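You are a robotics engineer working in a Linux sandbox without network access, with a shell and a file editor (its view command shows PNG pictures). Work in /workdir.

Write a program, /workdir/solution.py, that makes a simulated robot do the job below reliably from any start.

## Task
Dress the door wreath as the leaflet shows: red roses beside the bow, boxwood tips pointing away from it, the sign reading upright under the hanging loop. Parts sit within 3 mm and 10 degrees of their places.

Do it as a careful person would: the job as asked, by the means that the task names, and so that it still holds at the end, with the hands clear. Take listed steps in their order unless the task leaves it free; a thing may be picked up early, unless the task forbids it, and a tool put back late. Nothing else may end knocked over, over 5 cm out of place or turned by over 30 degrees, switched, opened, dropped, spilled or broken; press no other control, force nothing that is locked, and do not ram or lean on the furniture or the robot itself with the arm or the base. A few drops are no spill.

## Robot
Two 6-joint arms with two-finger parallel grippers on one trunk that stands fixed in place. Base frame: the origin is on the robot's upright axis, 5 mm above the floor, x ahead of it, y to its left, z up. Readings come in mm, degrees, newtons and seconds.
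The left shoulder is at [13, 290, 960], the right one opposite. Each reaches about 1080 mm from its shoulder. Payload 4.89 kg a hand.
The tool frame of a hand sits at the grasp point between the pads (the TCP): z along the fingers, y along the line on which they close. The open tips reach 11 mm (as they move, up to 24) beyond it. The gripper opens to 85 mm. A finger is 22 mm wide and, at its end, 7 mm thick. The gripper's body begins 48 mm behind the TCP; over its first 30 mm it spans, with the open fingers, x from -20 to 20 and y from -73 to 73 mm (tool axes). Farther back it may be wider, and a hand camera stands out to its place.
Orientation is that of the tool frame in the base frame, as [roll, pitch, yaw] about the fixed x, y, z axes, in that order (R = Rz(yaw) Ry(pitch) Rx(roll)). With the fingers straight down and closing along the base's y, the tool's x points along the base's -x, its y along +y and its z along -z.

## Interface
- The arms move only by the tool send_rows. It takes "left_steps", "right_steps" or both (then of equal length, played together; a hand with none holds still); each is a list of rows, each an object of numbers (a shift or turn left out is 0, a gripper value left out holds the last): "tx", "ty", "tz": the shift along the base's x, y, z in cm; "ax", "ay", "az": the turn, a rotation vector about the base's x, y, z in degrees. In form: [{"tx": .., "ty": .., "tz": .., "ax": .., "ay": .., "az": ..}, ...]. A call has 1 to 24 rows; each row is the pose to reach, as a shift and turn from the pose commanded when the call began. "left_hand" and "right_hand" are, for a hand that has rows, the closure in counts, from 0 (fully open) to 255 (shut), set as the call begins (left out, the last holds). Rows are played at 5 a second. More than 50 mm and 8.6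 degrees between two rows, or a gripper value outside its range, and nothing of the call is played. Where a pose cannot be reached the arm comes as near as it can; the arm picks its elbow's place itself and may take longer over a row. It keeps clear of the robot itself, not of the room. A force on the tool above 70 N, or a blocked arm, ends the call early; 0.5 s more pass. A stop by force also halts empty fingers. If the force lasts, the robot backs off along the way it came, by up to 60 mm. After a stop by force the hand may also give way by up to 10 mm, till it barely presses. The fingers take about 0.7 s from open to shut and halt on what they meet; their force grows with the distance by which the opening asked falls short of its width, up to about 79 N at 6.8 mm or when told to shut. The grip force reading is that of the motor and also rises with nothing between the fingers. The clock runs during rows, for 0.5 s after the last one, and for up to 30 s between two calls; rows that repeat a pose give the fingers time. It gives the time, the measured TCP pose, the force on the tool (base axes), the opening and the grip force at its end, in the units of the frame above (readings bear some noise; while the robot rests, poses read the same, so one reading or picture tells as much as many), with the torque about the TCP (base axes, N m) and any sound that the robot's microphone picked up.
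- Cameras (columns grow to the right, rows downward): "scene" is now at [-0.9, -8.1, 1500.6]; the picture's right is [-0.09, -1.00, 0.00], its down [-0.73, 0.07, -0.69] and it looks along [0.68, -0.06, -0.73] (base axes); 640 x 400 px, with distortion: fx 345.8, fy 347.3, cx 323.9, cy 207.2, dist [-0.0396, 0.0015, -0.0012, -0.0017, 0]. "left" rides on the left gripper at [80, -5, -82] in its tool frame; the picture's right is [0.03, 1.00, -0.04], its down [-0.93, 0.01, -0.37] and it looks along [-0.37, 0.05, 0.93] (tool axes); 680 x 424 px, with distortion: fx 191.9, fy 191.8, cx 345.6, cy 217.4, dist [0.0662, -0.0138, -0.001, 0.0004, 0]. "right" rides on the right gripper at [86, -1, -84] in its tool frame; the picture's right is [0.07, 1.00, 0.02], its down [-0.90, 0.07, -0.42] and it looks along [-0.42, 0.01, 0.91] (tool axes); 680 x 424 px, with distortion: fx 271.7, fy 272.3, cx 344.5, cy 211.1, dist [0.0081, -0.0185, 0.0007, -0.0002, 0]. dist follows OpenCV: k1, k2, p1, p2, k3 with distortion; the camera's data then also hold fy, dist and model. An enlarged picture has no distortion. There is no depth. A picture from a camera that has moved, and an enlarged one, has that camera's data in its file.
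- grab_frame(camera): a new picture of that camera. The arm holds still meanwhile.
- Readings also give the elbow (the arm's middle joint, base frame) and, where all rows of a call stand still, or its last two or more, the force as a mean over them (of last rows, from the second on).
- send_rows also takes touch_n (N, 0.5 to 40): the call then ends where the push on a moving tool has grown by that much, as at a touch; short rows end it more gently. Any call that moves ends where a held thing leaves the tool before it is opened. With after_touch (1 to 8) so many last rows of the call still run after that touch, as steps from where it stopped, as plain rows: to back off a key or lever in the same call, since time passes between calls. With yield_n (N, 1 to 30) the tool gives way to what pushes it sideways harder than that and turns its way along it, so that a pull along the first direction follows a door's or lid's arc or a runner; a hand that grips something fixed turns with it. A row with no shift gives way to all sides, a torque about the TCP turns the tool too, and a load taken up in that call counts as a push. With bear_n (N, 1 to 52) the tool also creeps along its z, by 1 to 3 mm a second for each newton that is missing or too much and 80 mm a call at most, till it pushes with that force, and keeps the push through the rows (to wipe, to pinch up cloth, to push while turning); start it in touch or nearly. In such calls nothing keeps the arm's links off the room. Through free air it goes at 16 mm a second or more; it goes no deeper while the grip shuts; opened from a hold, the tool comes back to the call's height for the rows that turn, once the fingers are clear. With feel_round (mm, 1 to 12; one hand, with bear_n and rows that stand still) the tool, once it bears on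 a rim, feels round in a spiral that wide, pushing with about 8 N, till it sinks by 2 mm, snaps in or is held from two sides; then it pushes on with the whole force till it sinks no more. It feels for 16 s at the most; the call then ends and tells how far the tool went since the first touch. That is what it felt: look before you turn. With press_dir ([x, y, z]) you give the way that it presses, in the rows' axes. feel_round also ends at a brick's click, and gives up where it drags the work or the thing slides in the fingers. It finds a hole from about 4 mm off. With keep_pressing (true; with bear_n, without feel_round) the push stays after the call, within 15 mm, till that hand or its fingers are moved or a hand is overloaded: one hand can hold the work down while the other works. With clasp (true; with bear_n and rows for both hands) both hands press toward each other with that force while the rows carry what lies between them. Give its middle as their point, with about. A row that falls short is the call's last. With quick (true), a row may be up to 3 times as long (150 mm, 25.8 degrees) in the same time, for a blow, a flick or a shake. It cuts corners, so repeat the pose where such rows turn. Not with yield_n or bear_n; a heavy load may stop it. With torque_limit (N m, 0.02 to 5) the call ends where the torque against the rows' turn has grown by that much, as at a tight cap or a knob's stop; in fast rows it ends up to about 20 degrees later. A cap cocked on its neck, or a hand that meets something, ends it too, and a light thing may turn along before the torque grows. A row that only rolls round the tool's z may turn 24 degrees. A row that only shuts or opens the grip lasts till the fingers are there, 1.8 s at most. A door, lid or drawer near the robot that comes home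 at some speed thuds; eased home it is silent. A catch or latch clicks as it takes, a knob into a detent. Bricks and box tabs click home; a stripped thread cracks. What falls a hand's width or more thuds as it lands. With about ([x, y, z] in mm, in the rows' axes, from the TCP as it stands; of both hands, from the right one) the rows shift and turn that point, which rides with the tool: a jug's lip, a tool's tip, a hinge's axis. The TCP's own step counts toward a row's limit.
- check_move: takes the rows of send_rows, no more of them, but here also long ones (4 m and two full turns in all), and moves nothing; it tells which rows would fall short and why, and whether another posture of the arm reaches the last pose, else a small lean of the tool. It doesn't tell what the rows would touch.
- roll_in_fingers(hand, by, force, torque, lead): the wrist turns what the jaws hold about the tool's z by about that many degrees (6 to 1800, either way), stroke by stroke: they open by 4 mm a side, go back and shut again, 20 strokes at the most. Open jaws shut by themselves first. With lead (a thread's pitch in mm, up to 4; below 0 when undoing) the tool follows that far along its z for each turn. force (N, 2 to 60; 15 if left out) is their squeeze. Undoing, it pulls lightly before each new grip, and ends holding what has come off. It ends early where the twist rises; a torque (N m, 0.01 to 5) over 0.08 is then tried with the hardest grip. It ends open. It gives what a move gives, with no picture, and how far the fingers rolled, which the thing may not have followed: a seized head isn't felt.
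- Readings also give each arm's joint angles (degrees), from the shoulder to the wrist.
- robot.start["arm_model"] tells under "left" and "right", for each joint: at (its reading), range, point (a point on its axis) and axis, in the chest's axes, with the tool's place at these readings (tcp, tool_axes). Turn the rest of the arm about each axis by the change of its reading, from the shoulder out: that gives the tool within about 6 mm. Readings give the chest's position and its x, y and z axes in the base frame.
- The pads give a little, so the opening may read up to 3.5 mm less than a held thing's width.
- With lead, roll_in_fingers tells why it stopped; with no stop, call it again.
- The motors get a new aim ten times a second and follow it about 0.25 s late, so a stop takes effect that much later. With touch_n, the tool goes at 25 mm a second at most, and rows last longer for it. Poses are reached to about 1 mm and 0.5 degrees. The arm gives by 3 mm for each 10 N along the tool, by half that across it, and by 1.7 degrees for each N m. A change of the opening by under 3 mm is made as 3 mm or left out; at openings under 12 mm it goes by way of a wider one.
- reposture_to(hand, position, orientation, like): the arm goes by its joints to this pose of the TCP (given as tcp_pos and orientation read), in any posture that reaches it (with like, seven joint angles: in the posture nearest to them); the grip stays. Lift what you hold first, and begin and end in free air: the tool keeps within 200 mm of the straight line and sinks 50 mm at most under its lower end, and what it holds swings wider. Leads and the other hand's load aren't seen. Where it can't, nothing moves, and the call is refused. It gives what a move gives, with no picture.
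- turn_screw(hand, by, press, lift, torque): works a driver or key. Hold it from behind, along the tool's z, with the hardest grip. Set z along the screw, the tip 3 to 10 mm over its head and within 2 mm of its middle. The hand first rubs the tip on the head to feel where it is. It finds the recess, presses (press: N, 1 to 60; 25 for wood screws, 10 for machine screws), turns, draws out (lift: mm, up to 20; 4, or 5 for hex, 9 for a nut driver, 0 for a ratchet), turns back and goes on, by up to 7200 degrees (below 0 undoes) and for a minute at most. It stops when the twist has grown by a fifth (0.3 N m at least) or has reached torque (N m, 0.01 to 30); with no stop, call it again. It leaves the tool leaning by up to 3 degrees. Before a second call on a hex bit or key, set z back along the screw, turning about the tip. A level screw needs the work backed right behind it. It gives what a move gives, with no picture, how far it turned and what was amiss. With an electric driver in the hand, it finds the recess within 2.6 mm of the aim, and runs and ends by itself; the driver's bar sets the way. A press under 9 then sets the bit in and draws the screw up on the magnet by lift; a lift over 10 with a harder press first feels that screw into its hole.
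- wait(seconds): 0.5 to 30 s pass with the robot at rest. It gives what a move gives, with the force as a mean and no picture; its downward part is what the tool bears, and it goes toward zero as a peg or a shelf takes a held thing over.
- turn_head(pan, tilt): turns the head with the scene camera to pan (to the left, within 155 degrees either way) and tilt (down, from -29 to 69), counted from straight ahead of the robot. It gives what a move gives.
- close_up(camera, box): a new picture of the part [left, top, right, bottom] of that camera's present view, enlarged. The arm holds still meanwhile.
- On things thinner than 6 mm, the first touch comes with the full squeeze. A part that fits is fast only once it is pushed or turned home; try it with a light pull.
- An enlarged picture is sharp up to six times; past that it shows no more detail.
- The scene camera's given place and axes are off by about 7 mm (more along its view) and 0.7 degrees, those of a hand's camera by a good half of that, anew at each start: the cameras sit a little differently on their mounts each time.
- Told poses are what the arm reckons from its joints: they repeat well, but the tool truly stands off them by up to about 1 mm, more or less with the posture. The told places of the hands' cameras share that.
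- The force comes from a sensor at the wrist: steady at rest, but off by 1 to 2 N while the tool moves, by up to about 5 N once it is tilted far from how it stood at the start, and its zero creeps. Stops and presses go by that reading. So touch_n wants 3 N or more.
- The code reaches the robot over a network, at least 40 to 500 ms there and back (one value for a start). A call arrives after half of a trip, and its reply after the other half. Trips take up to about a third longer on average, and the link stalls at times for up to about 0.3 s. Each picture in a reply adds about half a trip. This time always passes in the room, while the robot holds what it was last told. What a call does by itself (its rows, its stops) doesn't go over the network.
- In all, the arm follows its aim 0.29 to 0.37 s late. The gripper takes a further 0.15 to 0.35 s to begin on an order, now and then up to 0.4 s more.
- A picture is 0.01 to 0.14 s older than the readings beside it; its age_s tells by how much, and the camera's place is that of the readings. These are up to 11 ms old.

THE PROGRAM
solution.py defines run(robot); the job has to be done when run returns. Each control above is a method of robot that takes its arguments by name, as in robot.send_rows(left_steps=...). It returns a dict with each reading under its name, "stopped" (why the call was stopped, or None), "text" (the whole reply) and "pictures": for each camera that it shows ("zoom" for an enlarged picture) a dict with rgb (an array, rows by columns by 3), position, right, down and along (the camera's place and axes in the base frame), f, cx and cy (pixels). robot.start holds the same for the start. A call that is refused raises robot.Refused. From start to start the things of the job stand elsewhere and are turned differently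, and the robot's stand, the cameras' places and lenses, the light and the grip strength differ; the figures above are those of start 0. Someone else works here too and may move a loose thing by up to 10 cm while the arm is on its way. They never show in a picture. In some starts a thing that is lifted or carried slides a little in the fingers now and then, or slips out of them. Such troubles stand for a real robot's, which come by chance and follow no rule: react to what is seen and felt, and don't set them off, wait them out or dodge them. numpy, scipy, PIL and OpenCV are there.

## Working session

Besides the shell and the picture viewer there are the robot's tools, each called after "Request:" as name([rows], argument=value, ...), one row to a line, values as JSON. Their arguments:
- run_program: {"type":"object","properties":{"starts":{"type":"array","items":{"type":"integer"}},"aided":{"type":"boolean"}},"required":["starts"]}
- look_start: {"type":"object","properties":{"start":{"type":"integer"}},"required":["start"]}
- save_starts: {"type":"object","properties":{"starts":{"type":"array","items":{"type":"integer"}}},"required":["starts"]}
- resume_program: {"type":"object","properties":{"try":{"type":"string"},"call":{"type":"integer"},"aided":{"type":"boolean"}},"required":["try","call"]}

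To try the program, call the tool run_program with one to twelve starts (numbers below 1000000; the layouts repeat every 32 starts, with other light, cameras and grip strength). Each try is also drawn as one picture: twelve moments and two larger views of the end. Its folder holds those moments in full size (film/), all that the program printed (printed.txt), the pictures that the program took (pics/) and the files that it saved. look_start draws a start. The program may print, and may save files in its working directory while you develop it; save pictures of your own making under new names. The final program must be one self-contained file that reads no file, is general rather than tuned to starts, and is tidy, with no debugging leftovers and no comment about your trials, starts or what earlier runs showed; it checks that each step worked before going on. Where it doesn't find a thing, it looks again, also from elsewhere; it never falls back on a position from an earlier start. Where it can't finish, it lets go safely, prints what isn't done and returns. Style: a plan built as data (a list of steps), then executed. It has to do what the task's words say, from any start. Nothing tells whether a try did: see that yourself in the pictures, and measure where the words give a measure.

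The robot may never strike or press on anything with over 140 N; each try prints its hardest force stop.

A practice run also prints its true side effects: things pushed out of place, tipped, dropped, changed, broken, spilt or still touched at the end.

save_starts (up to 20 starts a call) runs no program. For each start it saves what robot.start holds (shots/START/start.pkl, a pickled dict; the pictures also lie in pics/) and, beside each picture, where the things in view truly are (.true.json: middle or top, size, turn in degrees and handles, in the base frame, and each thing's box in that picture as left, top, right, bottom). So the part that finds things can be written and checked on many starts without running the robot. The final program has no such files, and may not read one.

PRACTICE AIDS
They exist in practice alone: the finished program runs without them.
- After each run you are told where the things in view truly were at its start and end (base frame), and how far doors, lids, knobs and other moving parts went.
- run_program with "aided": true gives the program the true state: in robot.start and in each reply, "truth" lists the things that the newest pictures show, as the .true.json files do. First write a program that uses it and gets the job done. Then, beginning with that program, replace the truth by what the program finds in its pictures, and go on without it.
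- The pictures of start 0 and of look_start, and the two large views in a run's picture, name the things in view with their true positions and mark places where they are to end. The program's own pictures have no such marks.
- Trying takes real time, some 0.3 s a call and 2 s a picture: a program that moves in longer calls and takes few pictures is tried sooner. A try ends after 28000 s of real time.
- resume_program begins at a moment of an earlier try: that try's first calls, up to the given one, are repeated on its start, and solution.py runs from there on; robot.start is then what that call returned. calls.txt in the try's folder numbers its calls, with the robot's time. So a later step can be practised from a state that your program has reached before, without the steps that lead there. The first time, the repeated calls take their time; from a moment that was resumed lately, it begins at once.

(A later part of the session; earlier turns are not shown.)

View /workdir/w/a.png

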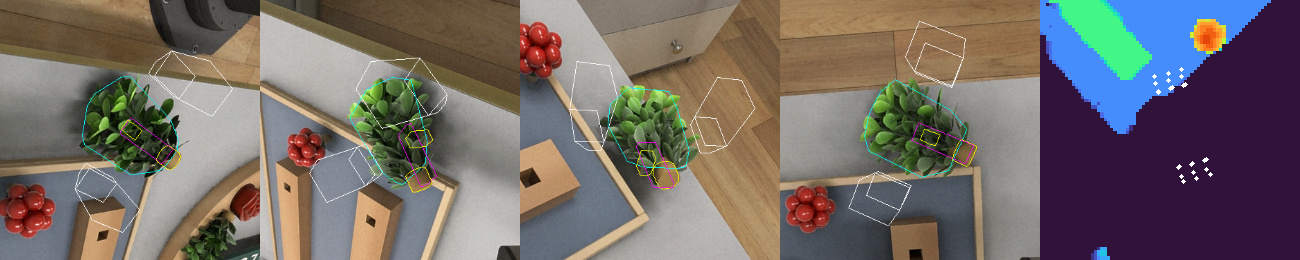

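Request:
run_program(starts=[46,33,38,52,59,37], aided=true)

```text
start 46: the program ran to its end; ended at 1559 s after 743 calls; force stops 0; side effects: none; picture: runs/015_start46/film.png
truly, at the start (base frame, mm): plywood wreath frame middle [652.0, -65.0, 759.0], turned -49.0 degrees; boxwood pick middle [694.0, -389.0, 761.0], turned -11.0 degrees; boxwood pick middle [418.0, -28.0, 772.0], turned 46.0 degrees; boxwood pick middle [727.0, -231.0, 765.0], turned -125.0 degrees; boxwood pick middle [473.0, 30.0, 772.0], turned 46.0 degrees; red felt rose middle [963.0, -336.0, 761.0], turned -75.0 degrees; red felt rose middle [557.0, 118.0, 769.0], turned -100.0 degrees; cream felt rose middle [821.0, -133.0, 770.0], turned 57.0 degrees; cream felt rose middle [518.0, 77.0, 769.0], turned -146.0 degrees; berry pick middle [859.0, -205.0, 769.0], turned -69.0 degrees; berry pick middle [902.0, -434.0, 762.0], turned -173.0 degrees; velvet bow pick middle [853.0, -393.0, 768.0], turned -28.0 degrees; welcome sign middle [409.0, 113.0, 766.0], turned -113.0 degrees; door wreath leaflet middle [867.0, 117.0, 874.0], turned -46.0 degrees; right pick board middle [839.0, -266.0, 755.0], turned -32.0 degrees; left pick board middle [448.0, 72.0, 755.0], turned -44.0 degrees
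truly, at the end (base frame, mm): plywood wreath frame middle [649.0, -68.0, 759.0], turned -49.0 degrees; boxwood pick middle [624.0, 24.0, 767.0], turned 8.0 degrees; boxwood pick middle [541.0, -40.0, 767.0], turned 70.0 degrees; boxwood pick middle [738.0, -104.0, 767.0], turned 77.0 degrees; boxwood pick middle [663.0, -178.0, 767.0], turned 17.0 degrees; red felt rose middle [614.0, -179.0, 765.0], turned -61.0 degrees; red felt rose middle [535.0, -89.0, 765.0], turned 167.0 degrees; cream felt rose middle [727.0, -25.0, 765.0], turned 160.0 degrees; cream felt rose middle [701.0, 4.0, 765.0], turned 131.0 degrees; berry pick middle [671.0, 20.0, 766.0], turned -42.0 degrees; berry pick middle [739.0, -58.0, 766.0], turned -52.0 degrees; velvet bow pick middle [550.0, -155.0, 767.0], turned -48.0 degrees; welcome sign middle [642.0, -73.0, 765.0], turned -49.0 degrees
The wreath is dressed.
seated 12 real 1490 cpu 128 pics 219

start 33: the program ran to its end; ended at 1576 s after 707 calls; force stops 0; side effects: none; picture: runs/015_start33/film.png
truly, at the start (base frame, mm): plywood wreath frame middle [711.0, -103.0, 755.0], turned -39.0 degrees; boxwood pick middle [802.0, -305.0, 765.0], turned 112.0 degrees; boxwood pick middle [408.0, -16.0, 761.0], turned -64.0 degrees; boxwood pick middle [905.0, -230.0, 765.0], turned 100.0 degrees; boxwood pick middle [537.0, 75.0, 768.0], turned 47.0 degrees; red felt rose middle [1049.0, -301.0, 757.0], turned 4.0 degrees; red felt rose middle [624.0, 167.0, 766.0], turned -131.0 degrees; cream felt rose middle [993.0, -140.0, 764.0], turned 4.0 degrees; cream felt rose middle [584.0, 124.0, 766.0], turned 16.0 degrees; berry pick middle [923.0, -161.0, 767.0], turned 6.0 degrees; berry pick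 middle [974.0, -289.0, 765.0], turned 107.0 degrees; velvet bow pick middle [924.0, -380.0, 769.0], turned 50.0 degrees; welcome sign middle [481.0, 154.0, 763.0], turned 74.0 degrees; left pick board middle [511.0, 118.0, 751.0], turned -43.0 degrees; door wreath leaflet middle [894.0, 190.0, 867.0], turned -31.0 degrees; right pick board middle [921.0, -234.0, 751.0], turned -44.0 degrees
truly, at the end (base frame, mm): plywood wreath frame middle [705.0, -95.0, 755.0], turned -36.0 degrees; boxwood pick middle [745.0, -203.0, 764.0], turned 25.0 degrees; boxwood pick middle [804.0, -111.0, 764.0], turned 87.0 degrees; boxwood pick middle [659.0, -6.0, 764.0], turned 21.0 degrees; boxwood pick middle [589.0, -90.0, 764.0], turned 81.0 degrees; red felt rose middle [593.0, -142.0, 761.0], turned -32.0 degrees; red felt rose middle [694.0, -215.0, 761.0], turned -160.0 degrees; cream felt rose middle [774.0, -33.0, 761.0], turned -7.0 degrees; cream felt rose middle [742.0, -9.0, 761.0], turned -41.0 degrees; berry pick middle [794.0, -63.0, 763.0], turned -82.0 degrees; berry pick middle [707.0, 0.0, 763.0], turned 150.0 degrees; velvet bow pick middle [624.0, -206.0, 763.0], turned -35.0 degrees; welcome sign middle [699.0, -102.0, 762.0], turned -36.0 degrees
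The wreath is dressed.
seated 12 real 1489 cpu 129 pics 233

start 38: the program ran to its end; ended at 1670 s after 747 calls; force stops 0; side effects: none; picture: runs/015_start38/film.png
truly, at the start (base frame, mm): plywood wreath frame middle [734.0, -59.0, 766.0], turned -57.0 degrees; boxwood pick middle [827.0, -230.0, 779.0], turned 0.0 degrees; boxwood pick middle [451.0, -48.0, 772.0], turned -50.0 degrees; boxwood pick middle [924.0, -203.0, 777.0], turned 142.0 degrees; boxwood pick middle [533.0, 118.0, 775.0], turned 46.0 degrees; red felt rose middle [1077.0, -288.0, 768.0], turned 147.0 degrees; red felt rose middle [595.0, 221.0, 775.0], turned -21.0 degrees; cream felt rose middle [980.0, -85.0, 777.0], turned 68.0 degrees; cream felt rose middle [607.0, 150.0, 777.0], turned -60.0 degrees; berry pick middle [902.0, -391.0, 780.0], turned 72.0 degrees; berry pick middle [1050.0, -154.0, 779.0], turned -103.0 degrees; velvet bow pick middle [953.0, -342.0, 777.0], turned 28.0 degrees; welcome sign middle [487.0, 168.0, 773.0], turned -127.0 degrees; left pick board middle [530.0, 136.0, 761.0], turned -37.0 degrees; right pick board middle [940.0, -213.0, 761.0], turned -41.0 degrees
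truly, at the end (base frame, mm): plywood wreath frame middle [735.0, -58.0, 766.0], turned -57.0 degrees; boxwood pick middle [620.0, -8.0, 775.0], turned 62.0 degrees; boxwood pick middle [829.0, -113.0, 775.0], turned 66.0 degrees; boxwood pick middle [733.0, -184.0, 775.0], turned 5.0 degrees; boxwood pick middle [724.0, 50.0, 775.0], turned -1.0 degrees; red felt rose middle [677.0, -176.0, 772.0], turned 162.0 degrees; red felt rose middle [604.0, -62.0, 772.0], turned -80.0 degrees; cream felt rose middle [830.0, -22.0, 772.0], turned 2.0 degrees; cream felt rose middle [807.0, 14.0, 772.0], turned -123.0 degrees; berry pick middle [774.0, 37.0, 773.0], turned 82.0 degrees; berry pick middle [838.0, -61.0, 773.0], turned -21.0 degrees; velvet bow pick middle [610.0, -138.0, 774.0], turned -57.0 degrees; welcome sign middle [727.0, -62.0, 772.0], turned -57.0 degrees
The wreath is dressed.
seated 12 real 1565 cpu 144 pics 239

start 52: the program ran to its end; ended at 1262 s after 612 calls; force stops 0; side effects: none; picture: runs/015_start52/film.png
truly, at the start (base frame, mm): plywood wreath frame middle [538.0, -58.0, 750.0], turned -110.0 degrees; boxwood pick middle [301.0, -258.0, 754.0], turned 28.0 degrees; boxwood pick middle [313.0, 165.0, 755.0], turned 96.0 degrees; boxwood pick middle [431.0, -249.0, 762.0], turned -7.0 degrees; boxwood pick middle [486.0, 152.0, 762.0], turned -17.0 degrees; red felt rose middle [523.0, -426.0, 751.0], turned -134.0 degrees; red felt rose middle [600.0, 116.0, 760.0], turned -156.0 degrees; cream felt rose middle [549.0, -263.0, 760.0], turned -104.0 degrees; cream felt rose middle [547.0, 133.0, 760.0], turned -125.0 degrees; berry pick middle [494.0, -257.0, 761.0], turned 95.0 degrees; berry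 pick middle [535.0, -347.0, 761.0], turned -75.0 degrees; velvet bow pick middle [296.0, -447.0, 753.0], turned -33.0 degrees; welcome sign middle [523.0, 243.0, 756.0], turned -13.0 degrees; right pick board middle [438.0, -297.0, 746.0], turned -97.0 degrees; left pick board middle [512.0, 192.0, 746.0], turned -107.0 degrees; door wreath leaflet middle [772.0, -94.0, 861.0], turned -97.0 degrees
truly, at the end (base frame, mm): plywood wreath frame middle [540.0, -57.0, 750.0], turned -109.0 degrees; boxwood pick middle [453.0, -123.0, 757.0], turned -48.0 degrees; boxwood pick middle [609.0, 8.0, 757.0], turned -52.0 degrees; boxwood pick middle [552.0, -151.0, 757.0], turned 13.0 degrees; boxwood pick middle [513.0, 49.0, 757.0], turned 9.0 degrees; red felt rose middle [468.0, 30.0, 755.0], turned -84.0 degrees; red felt rose middle [429.0, -80.0, 755.0], turned 144.0 degrees; cream felt rose middle [615.0, -104.0, 755.0], turned -66.0 degrees; cream felt rose middle [628.0, -68.0, 755.0], turned 155.0 degrees; berry pick middle [627.0, -34.0, 756.0], turned 47.0 degrees; berry pick middle [593.0, -130.0, 756.0], turned -32.0 degrees; velvet bow pick middle [418.0, -14.0, 757.0], turned -110.0 degrees; welcome sign middle [533.0, -55.0, 755.0], turned -109.0 degrees; right pick board middle [438.0, -296.0, 746.0], turned -97.0 degrees; towel middle [600.0, -780.0, 758.0], its own corners [[662.0, -879.0, 736.0], [670.0, -726.0, 737.0], [646.0, -637.0, 743.0], [562.0, -823.0, 771.0]], 24% lying open; left pick board middle [512.0, 194.0, 746.0], turned -108.0 degrees
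The wreath is dressed.
seated 12 real 1223 cpu 113 pics 200

start 59: the program ran to its end; ended at 496 s after 234 calls; force stops 0; side effects: none; picture: runs/015_start59/film.png
truly, at the start (base frame, mm): plywood wreath frame middle [712.0, -75.0, 761.0], turned -33.0 degrees; boxwood pick middle [762.0, -339.0, 775.0], turned 54.0 degrees; boxwood pick middle [400.0, -48.0, 766.0], turned 0.0 degrees; boxwood pick middle [812.0, -270.0, 775.0], turned 54.0 degrees; boxwood pick middle [534.0, 38.0, 775.0], turned 44.0 degrees; red felt rose middle [915.0, -285.0, 772.0], turned -66.0 degrees; red felt rose middle [672.0, 201.0, 763.0], turned 87.0 degrees; cream felt rose middle [887.0, -166.0, 772.0], turned 123.0 degrees; cream felt rose middle [563.0, 135.0, 771.0], turned -138.0 degrees; berry pick middle [826.0, -174.0, 769.0], turned -140.0 degrees; berry pick middle [1040.0, -296.0, 765.0], turned 16.0 degrees; velvet bow pick middle [891.0, -418.0, 782.0], turned -150.0 degrees; welcome sign middle [481.0, 123.0, 769.0], turned -147.0 degrees; left pick board middle [510.0, 84.0, 757.0], turned -46.0 degrees; door wreath leaflet middle [902.0, 114.0, 871.0], turned -45.0 degrees; right pick board middle [860.0, -288.0, 757.0], turned -36.0 degrees
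truly, at the end (base frame, mm): plywood wreath frame middle [714.0, -75.0, 761.0], turned -33.0 degrees; boxwood pick middle [762.0, -339.0, 775.0], turned 54.0 degrees; boxwood pick middle [398.0, -50.0, 766.0], turned -1.0 degrees; boxwood pick middle [812.0, -270.0, 775.0], turned 54.0 degrees; boxwood pick middle [534.0, 38.0, 775.0], turned 44.0 degrees; red felt rose middle [915.0, -285.0, 772.0], turned -66.0 degrees; red felt rose middle [672.0, 201.0, 763.0], turned 87.0 degrees; cream felt rose middle [887.0, -166.0, 772.0], turned 123.0 degrees; cream felt rose middle [563.0, 135.0, 772.0], turned -138.0 degrees; berry pick middle [826.0, -175.0, 769.0], turned -141.0 degrees; berry pick middle [1040.0, -296.0, 765.0], turned 16.0 degrees; velvet bow pick middle [431.0, 5.0, 786.0], turned -100.0 degrees; welcome sign middle [709.0, -82.0, 768.0], turned -33.0 degrees
Stopped: no free path for the left arm. Not done: fit the bow; fit the red roses beside the bow; fit the boxwood, tips away from the bow; fit the berries; fit the cream roses by the loop; check the finished wreath; take the hands away.
seated 1 real 498 cpu 93 pics 81

start 37: the program ran to its end; ended at 1053 s after 497 calls; force stops 0; side effects: none; picture: runs/015_start37/film.png
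truly, at the start (base frame, mm): plywood wreath frame middle [780.0, -125.0, 766.0], turned -44.0 degrees; boxwood pick middle [820.0, -419.0, 780.0], turned 54.0 degrees; boxwood pick middle [509.0, -92.0, 775.0], turned -75.0 degrees; boxwood pick middle [844.0, -305.0, 775.0], turned 81.0 degrees; boxwood pick middle [569.0, -3.0, 777.0], turned -18.0 degrees; red felt rose middle [993.0, -401.0, 775.0], turned -47.0 degrees; red felt rose middle [730.0, 124.0, 778.0], turned -14.0 degrees; cream felt rose middle [995.0, -275.0, 775.0], turned -12.0 degrees; cream felt rose middle [669.0, 47.0, 777.0], turned -3.0 degrees; berry pick middle [875.0, -247.0, 769.0], turned 161.0 degrees; berry pick middle [1100.0, -367.0, 770.0], turned -11.0 degrees; velvet bow pick middle [908.0, -523.0, 772.0], turned 55.0 degrees; welcome sign middle [556.0, 94.0, 774.0], turned 38.0 degrees; left pick board middle [592.0, 48.0, 762.0], turned -48.0 degrees; right pick board middle [922.0, -367.0, 762.0], turned -36.0 degrees
truly, at the end (base frame, mm): plywood wreath frame middle [781.0, -124.0, 766.0], turned -44.0 degrees; boxwood pick middle [746.0, -24.0, 775.0], turned 16.0 degrees; boxwood pick middle [882.0, -155.0, 775.0], turned 82.0 degrees; boxwood pick middle [807.0, -243.0, 775.0], turned 19.0 degrees; boxwood pick middle [660.0, -103.0, 775.0], turned 75.0 degrees; red felt rose middle [753.0, -248.0, 772.0], turned -12.0 degrees; red felt rose middle [658.0, -158.0, 772.0], turned -24.0 degrees; cream felt rose middle [995.0, -275.0, 775.0], turned -12.0 degrees; cream felt rose middle [669.0, 47.0, 777.0], turned -3.0 degrees; berry pick middle [874.0, -247.0, 769.0], turned 159.0 degrees; berry pick middle [1138.0, -420.0, 764.0], turned 40.0 degrees;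 velvet bow pick middle [681.0, -228.0, 774.0], turned -44.0 degrees; welcome sign middle [775.0, -131.0, 773.0], turned -44.0 degrees
Stopped: no way to take the berry. Not done: fit the berries; fit the cream roses by the loop; check the finished wreath; take the hands away.
seated 8 real 1011 cpu 113 pics 188
```

```bash
cd /workdir; ls; ls w w/src; wc -l w/src/*.py; cat w/lg; ls -d */015* runs/015* 2>/dev/null
```

```text
__pycache__
pics
runs
shots
solution.py
start0
w
w:
a.png
b.png
build.sh
cases.pkl
data.py
dev_collect.py
dev_exp.py
dev_full.py
dev_short.py
devbase.py
ed.py
fits_boxwood.pkl
fits_cream.pkl
lg
lib0.py
lib1.py
lint.py
m1.png
mkcases.py
mock0.py
mont.py
ring0.py
ring1.py
show.py
src
t_col.py
t_fit.py
t_learn.py
t_loc.py
t_plan.py
t_ring.py
t_sits.py
t_survey.py
tab.py
tab2.py
tile.py

w/src:
a_geometry.py
b_vision.py
c_parts.py
d_motion.py
e_grasp.py
f_job.py
   280 w/src/a_geometry.py
   337 w/src/b_vision.py
   421 w/src/c_parts.py
   346 w/src/d_motion.py
   289 w/src/e_grasp.py
   514 w/src/f_job.py
  2187 total
#!/bin/bash
# lg run from to [regex]
awk -F/ -v a=$2 -v b=$3 '$1>=a && $1<=b' /workdir/runs/$1/log.txt | grep -E "${4:-.}" | sed -E 's#^([0-9]+)/[0-9]+#\1#; s/-0\.0/0/g; s/\.0\b//g' | tr -s ' ' | cut -c1-150
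runs/015_start33
runs/015_start33
runs/015_start37
runs/015_start37
runs/015_start38
runs/015_start38
runs/015_start46
runs/015_start46
runs/015_start52
runs/015_start52
runs/015_start59
runs/015_start59
```

```bash
cd /workdir; cat w/src/f_job.py
```

```text
# ------------------------------------------------------------------------------------ the job


class Job:
    """The steps of the plan, and what they have found out so far."""
    TRIES_PER_PART = 6

    def __init__(self, robot):
        self.robot, self.arms = robot, Arms(robot)
        self.frame = self.grasp = self.hint = None
        self.leaflet_shots, self.overview, self.failed = [], [], []
        self.seated, self.stations = {}, {}

    def hands_for(self, point):
        """Both hands, the one that reaches a point more easily first."""
        return sorted(SIDE, key=lambda hand: abs(norm((point - shoulder(hand))[:2]) - 560))

    def toward_robot(self, hand, point):
        return heading(shoulder(hand) - point)

    def open_holes(self):
        return [seat for seat in HOLES if seat not in self.seated]

    def seated_bodies(self, but=None):
        return [body for seat, shape in self.seated.items() if seat != but
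                for body in shape.bodies(self.frame.seat(seat))]

    def views(self, target, radius, distance, directions):
        """Pictures of a target from (azimuth, slant) pairs, counted from the robot's side."""
        shots = []
        for azimuth, slant in directions:
            for hand in self.hands_for(target):
                with suppress(NoWay):
                    shots.append(self.arms.look(
                        hand, target, radius, distance, self.toward_robot(hand, target) + azimuth,
                        slant, avoid=[shot.pose[:3, 3] - target for shot in shots]))
                    break
        if len(shots) < max(len(directions) - 1, 1):
            raise NoWay("no camera can get a view")
        return shots

    # ---- finding the work

    def find_frame(self, step):
        """Find the ring from afar, then its holes from above."""
        arms = self.arms
        ahead = np.mean([arms.tool(hand)[:3, 3] for hand in SIDE], axis=0) * (1, 1, 0) + DESK_HEIGHT * UP
        shots = list(arms.lens.values())
        for pan in (-35, 35, 0, None):
            for score, middle in sorted((find_ring(shot, ahead, 550) for shot in shots),
                                        key=itemgetter(0), reverse=True):
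                arms.room = Room(middle, middle[2] - FRAME_HEIGHT)
                for slant in (10, 25) if score > 0.03 else ():
                    with suppress(NoWay):
                        shot, = self.views(middle, 190, 390, [(0, slant)])
                        match = match_holes(shot, middle[2], HOLES)
                        if match:
                            self.frame = match[0]
                            return
            if pan is not None:
                arms.state = self.robot.turn_head(pan=pan, tilt=45)
                shots = [Shot("scene", self.robot.grab_frame(camera="scene")["pictures"]["scene"])]
        raise Setback("no wreath frame in view")

    def find_leaflet(self, step):
        """The leaflet stands tall behind the frame, so the arms have to know where."""
        arms, hand = self.arms, self.hands_for(self.frame.middle)[0]
        for aside in (0, 30, -30):
            back = heading(self.frame.pose[:3, 1]) + aside
            target = self.frame.middle + 290 * direction(back, 90) + 110 * UP
            first = arms.look(hand, target, 300, 430, back + 168, 42)
            second = arms.look(hand, target, 300, 430, heading(first.pose[:3, 3] - target) + 24, 42)
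            self.leaflet_shots = first, second
            arms.room.stand = find_stand(first, second, self.frame.table)
            if arms.room.stand:
                return
        raise Setback("the leaflet does not show")

    def calibrate(self, step):
        arms, sightings = self.arms, []
        arms.correction = {hand: np.eye(4) for hand in SIDE}
        views = [(0, 5, 330, 0, (0, 0)), (60, 28, 190, 100, (45, 0)), (0, 8, 150, 20, (0, -55)),
                 (-60, 28, 190, -100, (-45, 0)), (0, 38, 230, 0, (0, 40))]
        for hand in self.hands_for(self.frame.middle):
            for azimuth, slant, distance, roll, aim in views:
                home = self.toward_robot(hand, self.frame.middle)
                target = self.frame.middle + rot("z", home + 90) @ [*aim, 0]
                shot = arms.look(hand, target, 170, distance, home + azimuth, slant, roll=roll)
                match = match_holes(shot, self.frame.middle[2], HOLES, scales=(0.75, 1.3))
                if match:
                    sightings.append((shot, *match[1:]))
                    self.frame = match[0]
        shots = {hand: [shot for shot, _, _ in sightings if shot.camera == hand] for hand in SIDE}
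        if min(map(len, shots.values())) < 4:
            raise Setback("too few pictures show the frame's holes")
        correction, frame, miss = adjust_cameras(sightings, self.frame)
        log("calib", miss * 10, frame.middle, frame.scale * 100, frame.table, heading(frame.pose[:3, 0]))
        if miss > 0.35:
            raise Setback("the pictures of the frame disagree")
        arms.correction, self.frame = correction, frame
        for shot in (*shots["left"], *shots["right"], *self.leaflet_shots):
            shot.pose = shot.told @ correction[shot.camera]
        arms.tint = {hand: measure_tint(shots[hand], frame) for hand in SIDE}
        arms.room.middle, arms.room.table = frame.middle, frame.table
        arms.room.stand = find_stand(*self.leaflet_shots, frame.table) or arms.room.stand

    def survey(self, wide=False):
        """Take overview pictures of the table on both sides of the frame."""
        if self.seated:
            self.refind_frame()
        across = self.arms.room.stand[0][:3, 0]
        back = np.cross(UP, across)
        shots = []
        places = [(-270, -20), (280, -20)] + wide * [(420, -120), (60, -130), (-330, -160), (0, 60)]
        for x, y in places:
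            with suppress(NoWay):
                shots += self.views(self.arms.room.middle + x * across + y * back, 290, 380,
                                    [(0, 5), (self.arms.dice.uniform(-90, 90), 30)])
        if not shots:
            raise Setback("no overview of the table")
        for shot in shots:
            shot.hide(self.seated_bodies(), 4)
            shot.hide_horizon()
        self.overview = shots

    def refind_frame(self):
        """Look at the frame from above and follow it if it has been moved."""
        for view in [(0, 5), (90, 25), (-90, 25)]:
            shot, = self.views(self.frame.middle, 250, 350, [view])
            if SIGN_SEAT in self.seated:
                frame = frame_under_sign(self.seated[SIGN_SEAT], shot, self.frame)
            else:
                match = match_holes(shot, self.frame.middle[2], HOLES)
                frame = match and Frame(match[0].pose, self.frame.scale)
            if frame:
                frame, holes = follow_holes(shot, frame, self.open_holes())
                log("frame", frame.middle - self.frame.middle, turn_between(self.frame.pose, frame.pose)[2], len(holes))
                self.frame = frame
                return
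        raise Setback("the frame is not where it was")

    def examine(self, shape, guess):
        """Look at a part from several sides: (pose or None, pictures)."""
        middle = carry(guess, shape.middle)
        if shape.name == "sign":
            shots = self.views(middle, 160, 260, [(0, 0), (90, 32), (-90, 32)])
        else:
            shots = self.views(middle, shape.radius + 50, 190, [(110, 42), (0, 42), (-110, 42), (0, 0)])
        for shot in shots:
            shot.hide(self.seated_bodies(), 2)
        if shape.name == "sign":
            return locate_sign(shape, shots, guess), shots
        return locate_pick(shape, shots, guess, self.frame.table), shots

    def guesses(self, shape):
        """Where a loose part of this kind may be: where it was just left, then what the last
        overview shows, then what a new and at last a wider overview shows."""
        spot = spot_sign if shape.name == "sign" else spot_picks
        hint, self.hint, tried = self.hint, None, []
        if hint is not None:
            yield hint
        for renew in (False, True):
            if renew:
                self.survey()
            untried = [guess for guess in spot(shape, self.overview, self.frame)
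                       if all(norm((guess - other)[:2, 3]) > 25 for other in tried)]
            tried += untried[:2]
            yield from untried[:2]
        self.survey(wide=True)
        yield from spot(shape, self.overview, self.frame)

    def find_part(self, shape):
        """Find a loose part of this kind: (pose, pictures)."""
        if not self.overview:
            self.survey()
        for guess in self.guesses(shape):
            log("guess", shape.name, carry(guess, shape.middle))
            with suppress(NoWay):
                where, shots = self.examine(shape, guess)
                if where is not None:
                    return where, shots
        raise Missing(f"no loose {shape.name} in view")

    # ---- handling a part

    def raise_hand(self, hand, shifts):
        """Leave the things on the table: by way of some shifts, then straight up."""
        arms = self.arms
        path = list(shifted(arms.tool(hand), np.array(shifts)))
        top = self.over(hand, path[-1])
        if arms.play(hand, path + straight(path[-1], top, 25)[1:]):
            arms.line(hand, self.over(hand, arms.tool(hand)), step=15)

    def back_out(self, hand):
        """Draw the open fingers out along their length, and raise the hand."""
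        self.raise_hand(hand, [-by * self.arms.tool(hand)[:3, 2] for by in (7, 15, 25)])

    def over(self, hand, tool, opening=None):
        """A pose, raised till the hand and its load are above the things on the table."""
        opening = self.arms.opening(hand) if opening is None else opening
        balls = np.vstack([finger_balls(opening), body_balls(opening), self.arms.load[hand]])
        lowest = np.min(carry(tool, balls[:, :3])[:, 2] - balls[:, 3])
        return shifted(tool, max(self.frame.table + CLUTTER_HEIGHT + 4 - lowest, 0) * UP)

    def aim(self, hand, goal, step=20.0):
        """Go straight to a pose, and once more if the arm has not quite got there."""
        for _ in range(2):
            stopped = self.arms.line(hand, goal, step, rest=2)
            if stopped:
                raise Setback(stopped)
            if norm((self.arms.tool(hand) - goal)[:3, 3]) < 0.3:
                return

    def feel_to(self, hand, goal, step, force):
        """Move straight on till the goal or a touch; gives the distance left."""
        stopped = self.arms.line(hand, goal, step, rest=1, touch_n=force)
        log("feel", (self.arms.tool(hand) - goal)[:3, 3], self.arms.force(hand), stopped)
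        return norm((self.arms.tool(hand) - goal)[:3, 3])

    def pick(self, grasp, where):
        """Take a part that is still where it was seen, lift it and see that it came along."""
        arms, hand, shape = self.arms, grasp.hand, grasp.shape
        near, self.hint = backed(grasp.tool, 25), where
        if arms.clearance(hand, shifted(grasp.tool, np.array(grasp.lift)), low=True).min() < 0:
            arms.park(OTHER[hand])
        arms.go(hand, self.over(hand, near, grasp.opening), opening=grasp.opening, rest=4)
        shot = arms.shoot(hand, carry(where, shape.middle), shape.radius + 20)
        match = Match(shape, [shot], carry(where, shape.corners), 15)
        _, moved = climb(lambda v: match.score(shifted(where, v)), np.diag([4.0, 4.0, 0.0])[:2], 60)
        log("hover", moved, match.agreement(where)[:, 0] * 100)
        if match.agreement(where)[0, 0] < 0.5 or norm(moved) > 5:
            raise Setback(f"the {shape.name} is no longer where it was seen")
        self.aim(hand, near)
        self.failed.append(grasp.tool)
        if self.feel_to(hand, grasp.tool, 4.0, 4.0) > 2.5:
            self.back_out(hand)
            raise Setback(f"the fingers met something on their way to the {shape.name}")
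        self.grasp, arms.load[hand] = grasp, shape.balls(grasp.held)
        arms.grip(hand, 0.55 * grasp.width if shape.kind.soft else grasp.width - 4)
        log("grip", grasp.width, arms.opening(hand), arms.state[hand + "_grasp_force"], arms.force(hand))
        self.raise_hand(hand, grasp.lift)
        if not arms.gripping(hand):
            self.forget_load()
            raise Setback(f"the {shape.name} did not come along")
        self.hint = None
        for picture in self.overview:
            picture.hide(shape.bodies(where), 5)

    def own_view(self):
        hand, shape = self.grasp.hand, self.grasp.shape
        middle = carry(self.arms.tool(hand) @ self.grasp.held, shape.middle)
        return self.arms.shoot(hand, middle, 2 * shape.radius, holder=hand)

    def forget_load(self):
        self.arms.load[self.grasp.hand], self.grasp = np.zeros((0, 4)), None

    def measure_sign(self):
        """Find how the sign sits in the fingers; the hand's own camera looks down on it."""
        return sign_in_hand(self.grasp.shape, self.own_view(), self.grasp.held)

    def measure_pick(self):
        """Find how a pick sits in the fingers, by showing it to the other hand's camera."""
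        arms, grasp = self.arms, self.grasp
        hand, onlooker, shape = grasp.hand, OTHER[grasp.hand], grasp.shape
        if hand not in self.stations:
            self.stations[hand] = arms.station(hand)
        shown, watching = self.stations[hand]
        shown = shown[::-1] if arms.angles(hand)[5] > 0 else shown
        target, radius = shown[0, :3, 3] - 20 * UP, 42
        arms.go(hand, shown[0], rest=0)
        arms.go(onlooker, watching, opening=FULL_OPENING, rest=0)
        sides = []
        for tool in [*shown, shifted(shown[-1], 50 * UP)]:
            path = rolled(arms.tool(hand), tool)
            if arms.play(hand, path + path[-1:] * 2):
                return None
            sides.append(arms.shoot(onlooker, target, radius, holder=hand))
        backdrop = sides.pop()
        for side in sides:
            side.compare(backdrop)
        squash = min(arms.opening(hand) / grasp.width, 1) if shape.kind.soft else 1
        return pick_in_hand(shape, self.own_view(), sides, grasp.held, squash)

    def measure(self):
        grasp = self.grasp
        for _ in range(2):
            held = self.measure_sign() if grasp.shape.name == "sign" else self.measure_pick()
            if held is not None:
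                grasp.held, self.arms.load[grasp.hand] = held, grasp.shape.balls(held)
                check_held(self)
                return
            self.stations.pop(grasp.hand, None)
            if not self.arms.gripping(grasp.hand):
                raise Setback(f"the {grasp.shape.name} slipped out of the fingers")
        raise Setback(f"the {grasp.shape.name} could not be measured in the fingers")

    def sight_seat(self, seat, tool):
        """Hover near a seat, turned as for seating, and measure where it is: its pose, or None."""
        arms, grasp = self.arms, self.grasp
        hand, target = grasp.hand, self.frame.seat(seat)[:3, 3]
        offsets = grid(np.arange(-75, 76, 15), np.arange(-75, 76, 15), (0, 25, 50)).reshape(-1, 3)
        if seat.kind == "sign":
            offsets = offsets + 70 * UP
        tools = shifted(self.over(hand, tool), offsets)
        cameras = tools @ arms.mount[hand]
        load = self.own_outline()
        shown = load.sees(carry(inv(tools), target + turned((9, 0))).reshape(-1, 3)).reshape(len(tools), -1)
        cost = norm(offsets) / 40 + (angle_between(cameras[:, :3, 3] - target, UP) / 22) ** 2
        cost += 20 * (seat.kind != "sign") * ~shown.all(1)
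        cost[arms.clearance(hand, tools, other=False) < 0] = np.inf
        hover = tools[np.argmin(cost)]
        if min(arms.clearance(hand, hover)[0], arms.clearance(hand, tool, low=True)[0]) < 0:
            arms.park(OTHER[hand])
        arms.go(hand, hover, rest=3)
        shot = arms.shoot(hand, target, 400 if seat.kind == "sign" else 85)
        shot.hide(grasp.shape.bodies(arms.tool(hand) @ grasp.held), 1)
        frame, holes = follow_holes(shot, self.frame, self.open_holes())
        log("seat", frame.middle - self.frame.middle, turn_between(self.frame.pose, frame.pose)[2], len(holes), holes.get(seat, target) - target)
        if seat not in holes and len(holes) < 3:
            return None
        self.frame = frame
        return pose(frame.seat(seat)[:3, :3], holes.get(seat, frame.seat(seat)[:3, 3]))

    def own_outline(self):
        """An empty picture of the holding hand's camera, in the tool's frame, in which the fingers
        and their load are marked as hidden."""
        hand = self.grasp.hand
        blank = copy(self.arms.lens[hand])
        blank.pose, blank.hidden = self.arms.mount[hand] @ self.arms.correction[hand], 0 * blank.hidden
        blank.hide(gripper_blocks(np.eye(4), self.arms.opening(hand))
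                   + self.grasp.shape.bodies(self.grasp.held), 4)
        return blank

    def insert(self, tool, place):
        """Lower the part by feel, trying a little to each side if it lands on a rim."""
        grasp = self.grasp
        short = (inv(place) @ tool @ grasp.held)[2, 3]
        travel = grasp.shape.scale * STEM_LENGTH - short
        for offset in [np.zeros(3), *(1.8 * direction(heading(tool[:3, 1]) + np.array([90, 270, 0, 180]), 90))]:
            goal = shifted(tool, offset)
            self.aim(grasp.hand, shifted(goal, (travel + 4) * UP))
            check_aim(self, place)
            if self.feel_to(grasp.hand, goal, 1.6, 5.0) < travel - 6:
                return True
            self.aim(grasp.hand, shifted(goal, (travel + 4) * UP), step=5)
        return False

    def release(self, by):
        hand, width = self.grasp.hand, self.grasp.width
        self.arms.set_opening(hand, max(width, self.arms.opening(hand)) + by)
        self.forget_load()
        self.back_out(hand)

    def lay_down(self):
        """Set the held part on a free spot."""
        arms, grasp = self.arms, self.grasp
        tool = Planner(arms, self.frame, self.overview, self.seated_bodies()).resting(grasp)
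        if arms.clearance(grasp.hand, tool, low=True)[0] < 0:
            arms.park(OTHER[grasp.hand])
        arms.go(grasp.hand, self.over(grasp.hand, tool))
        self.aim(grasp.hand, shifted(tool, 14 * UP))
        self.feel_to(grasp.hand, shifted(tool, -UP), 2.5, 3.5)
        self.hint = arms.tool(grasp.hand) @ grasp.held
        self.release(8)

    def seat_part(self, seats):
        """Bring the held part to one of the seats; gives that seat, or None if this hold won't do."""
        grasp = self.grasp
        for _ in range(2):
            self.measure()
            for _ in range(3):
                planner = Planner(self.arms, self.frame, self.overview, self.seated_bodies())
                width = grasp.width if grasp.shape.kind.soft else self.arms.opening(grasp.hand)
                (cost,), (number,), (tool,) = planner.seatings(
                    grasp.hand, grasp.shape, inv(grasp.held)[None], width, seats)
                log("seating", seats[number].name, cost, tilt(tool))
                if not np.isfinite(cost):
                    return None
                planned = self.frame.seat(seats[number])
                place = self.sight_seat(seats[number], tool)
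                if place is not None:
                    break
                self.refind_frame()
            else:
                raise Setback(f"the hole for the {seats[number].name} does not show")
            tool = place @ inv(planned) @ tool
            self.arms.go(grasp.hand, self.over(grasp.hand, tool), rest=0)
            if self.insert(tool, place):
                self.release(Planner.RELEASE)
                return seats[number]
            self.raise_hand(grasp.hand, [5 * UP])
        return None

    def misfit(self, shape, seat, shots):
        """How far pictures show a part to be off its seat, as a share of what is allowed."""
        place = self.frame.seat(seat)
        middle = carry(place, shape.middle)
        for shot in shots:
            shot.screened = shot.covered(self.seated_bodies(but=seat))
        match = Match(shape, shots, carry(place, shape.corners), 15, density=1.6)
        score, level = match.refine(match.refine(place, free=Match.UPRIGHT)[1], -0.4, free=Match.UPRIGHT)
        best, leaning = match.search(middle) if shape.kind.round else match.refine(level)
        cover = match.agreement(level)[0]
        miss = carry(level, shape.middle) - middle
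        twist = 0 if shape.kind.round else turn_between(place, level)[2]
        slope = angle_between(leaning[:3, 0], UP) - 90 if seat == SIGN_SEAT else 0
        log("sits", seat.name, miss, twist, 100 * score / max(best, 1), cover * 100)
        if np.median(cover) < 0.65 or score < 0.78 * best:
            return np.inf
        return max(norm(miss[:2]) / 7, (miss[2] - 1) / 3.5, abs(twist) / 9, abs(slope) / 2.5)

    def sits(self, shape, seat, share=1.0):
        """Whether close pictures show the part in its seat, within a share of what is allowed."""
        for again in (False, True):
            if again:
                self.refind_frame()
            shots = self.views(carry(self.frame.seat(seat), shape.middle), shape.radius + 45,
                               150 + shape.radius, [(115, 35), (0, 35), (-115, 35)])
            self.frame, _ = follow_holes(shots[-1], self.frame, self.open_holes())
            if self.misfit(shape, seat, shots) < share:
                return True
        return False

    # ---- dressing the wreath

    def fit_part(self, shape, seats, share):
        """Try once to bring a loose part into one of the seats."""
        self.recover()
        where, shots = self.find_part(shape)
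        check_found(shape, where)
        planner = Planner(self.arms, self.frame, self.overview, self.seated_bodies())
        self.pick(planner.grasp(shape, where, shots, seats, self.failed), where)
        seat = self.seat_part(seats) if self.grasp.direct else None
        if seat is None:
            self.lay_down()
            raise Setback(f"the {shape.name} has to be taken another way")
        if not self.sits(shape, seat, share):
            self.hint = self.frame.seat(seat)
            raise Setback(f"the {seat.name} does not sit right")
        self.seated[seat] = shape

    def fit_parts(self, step):
        """Fill the step's seats, one part after the other."""
        shape = Shape(step["seats"][0].kind, self.frame.scale)
        while seats := [seat for seat in step["seats"] if seat not in self.seated]:
            self.failed = []
            for tries in range(1, self.TRIES_PER_PART + 1):
                try:
                    self.fit_part(shape, seats, share=0.75 if tries < 4 else 1.0)
                    break
                except Setback as setback:
                    log("SETBACK", setback)
                    if tries >= (2 if isinstance(setback, Missing) else self.TRIES_PER_PART):
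                        raise

    def recover(self):
        """Get both hands above the things on the table, and put down what one still holds."""
        arms = self.arms
        for hand in SIDE:
            if self.over(hand, arms.tool(hand))[2, 3] > arms.tool(hand)[2, 3] + 6:
                self.raise_hand(hand, [5 * UP, 15 * UP])
        if self.grasp and arms.gripping(self.grasp.hand):
            self.lay_down()
        elif self.grasp:
            self.forget_load()
            self.overview = []

    def check_wreath(self, step):
        """Look the whole wreath over, and fit again what has been knocked out of place."""
        self.refind_frame()
        shots = self.views(self.frame.middle, 160, 280, [(115, 30), (0, 30), (-115, 30)])
        for seat, shape in list(self.seated.items()):
            if self.misfit(shape, seat, shots) > 0.65 and not self.sits(shape, seat, 0.85):
                del self.seated[seat]
        for seat in (SIGN_SEAT, *HOLES):
            self.hint = self.frame.seat(seat)
            self.fit_parts({"seats": [seat]})

    def withdraw(self, step):
        for hand in self.hands_for(self.arms.room.middle):
            self.arms.park(hand)

    def give_up(self):
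        """Leave nothing in the hands, and get them out of the way."""
        if self.frame is None:
            return
        with suppress(Setback):
            self.recover()
        with suppress(Setback):
            if self.grasp:
                tool = self.arms.tool(self.grasp.hand)
                self.feel_to(self.grasp.hand, shifted(tool, (self.frame.table - tool[2, 3]) * UP), 5, 4)
                self.release(8)
            self.withdraw(None)


def run(robot):
    job = Job(robot)
    for number, step in enumerate(PLAN):
        for _ in range(2):
            try:
                getattr(job, step["do"])(step)
                break
            except Setback as setback:
                reason = setback
                log("STEP SETBACK", setback)
        else:
            job.give_up()
            print(f"Stopped: {reason}. Not done: "
                  + "; ".join(later["says"] for later in PLAN[number:]) + ".")
            return
    print("The wreath is dressed.")
```

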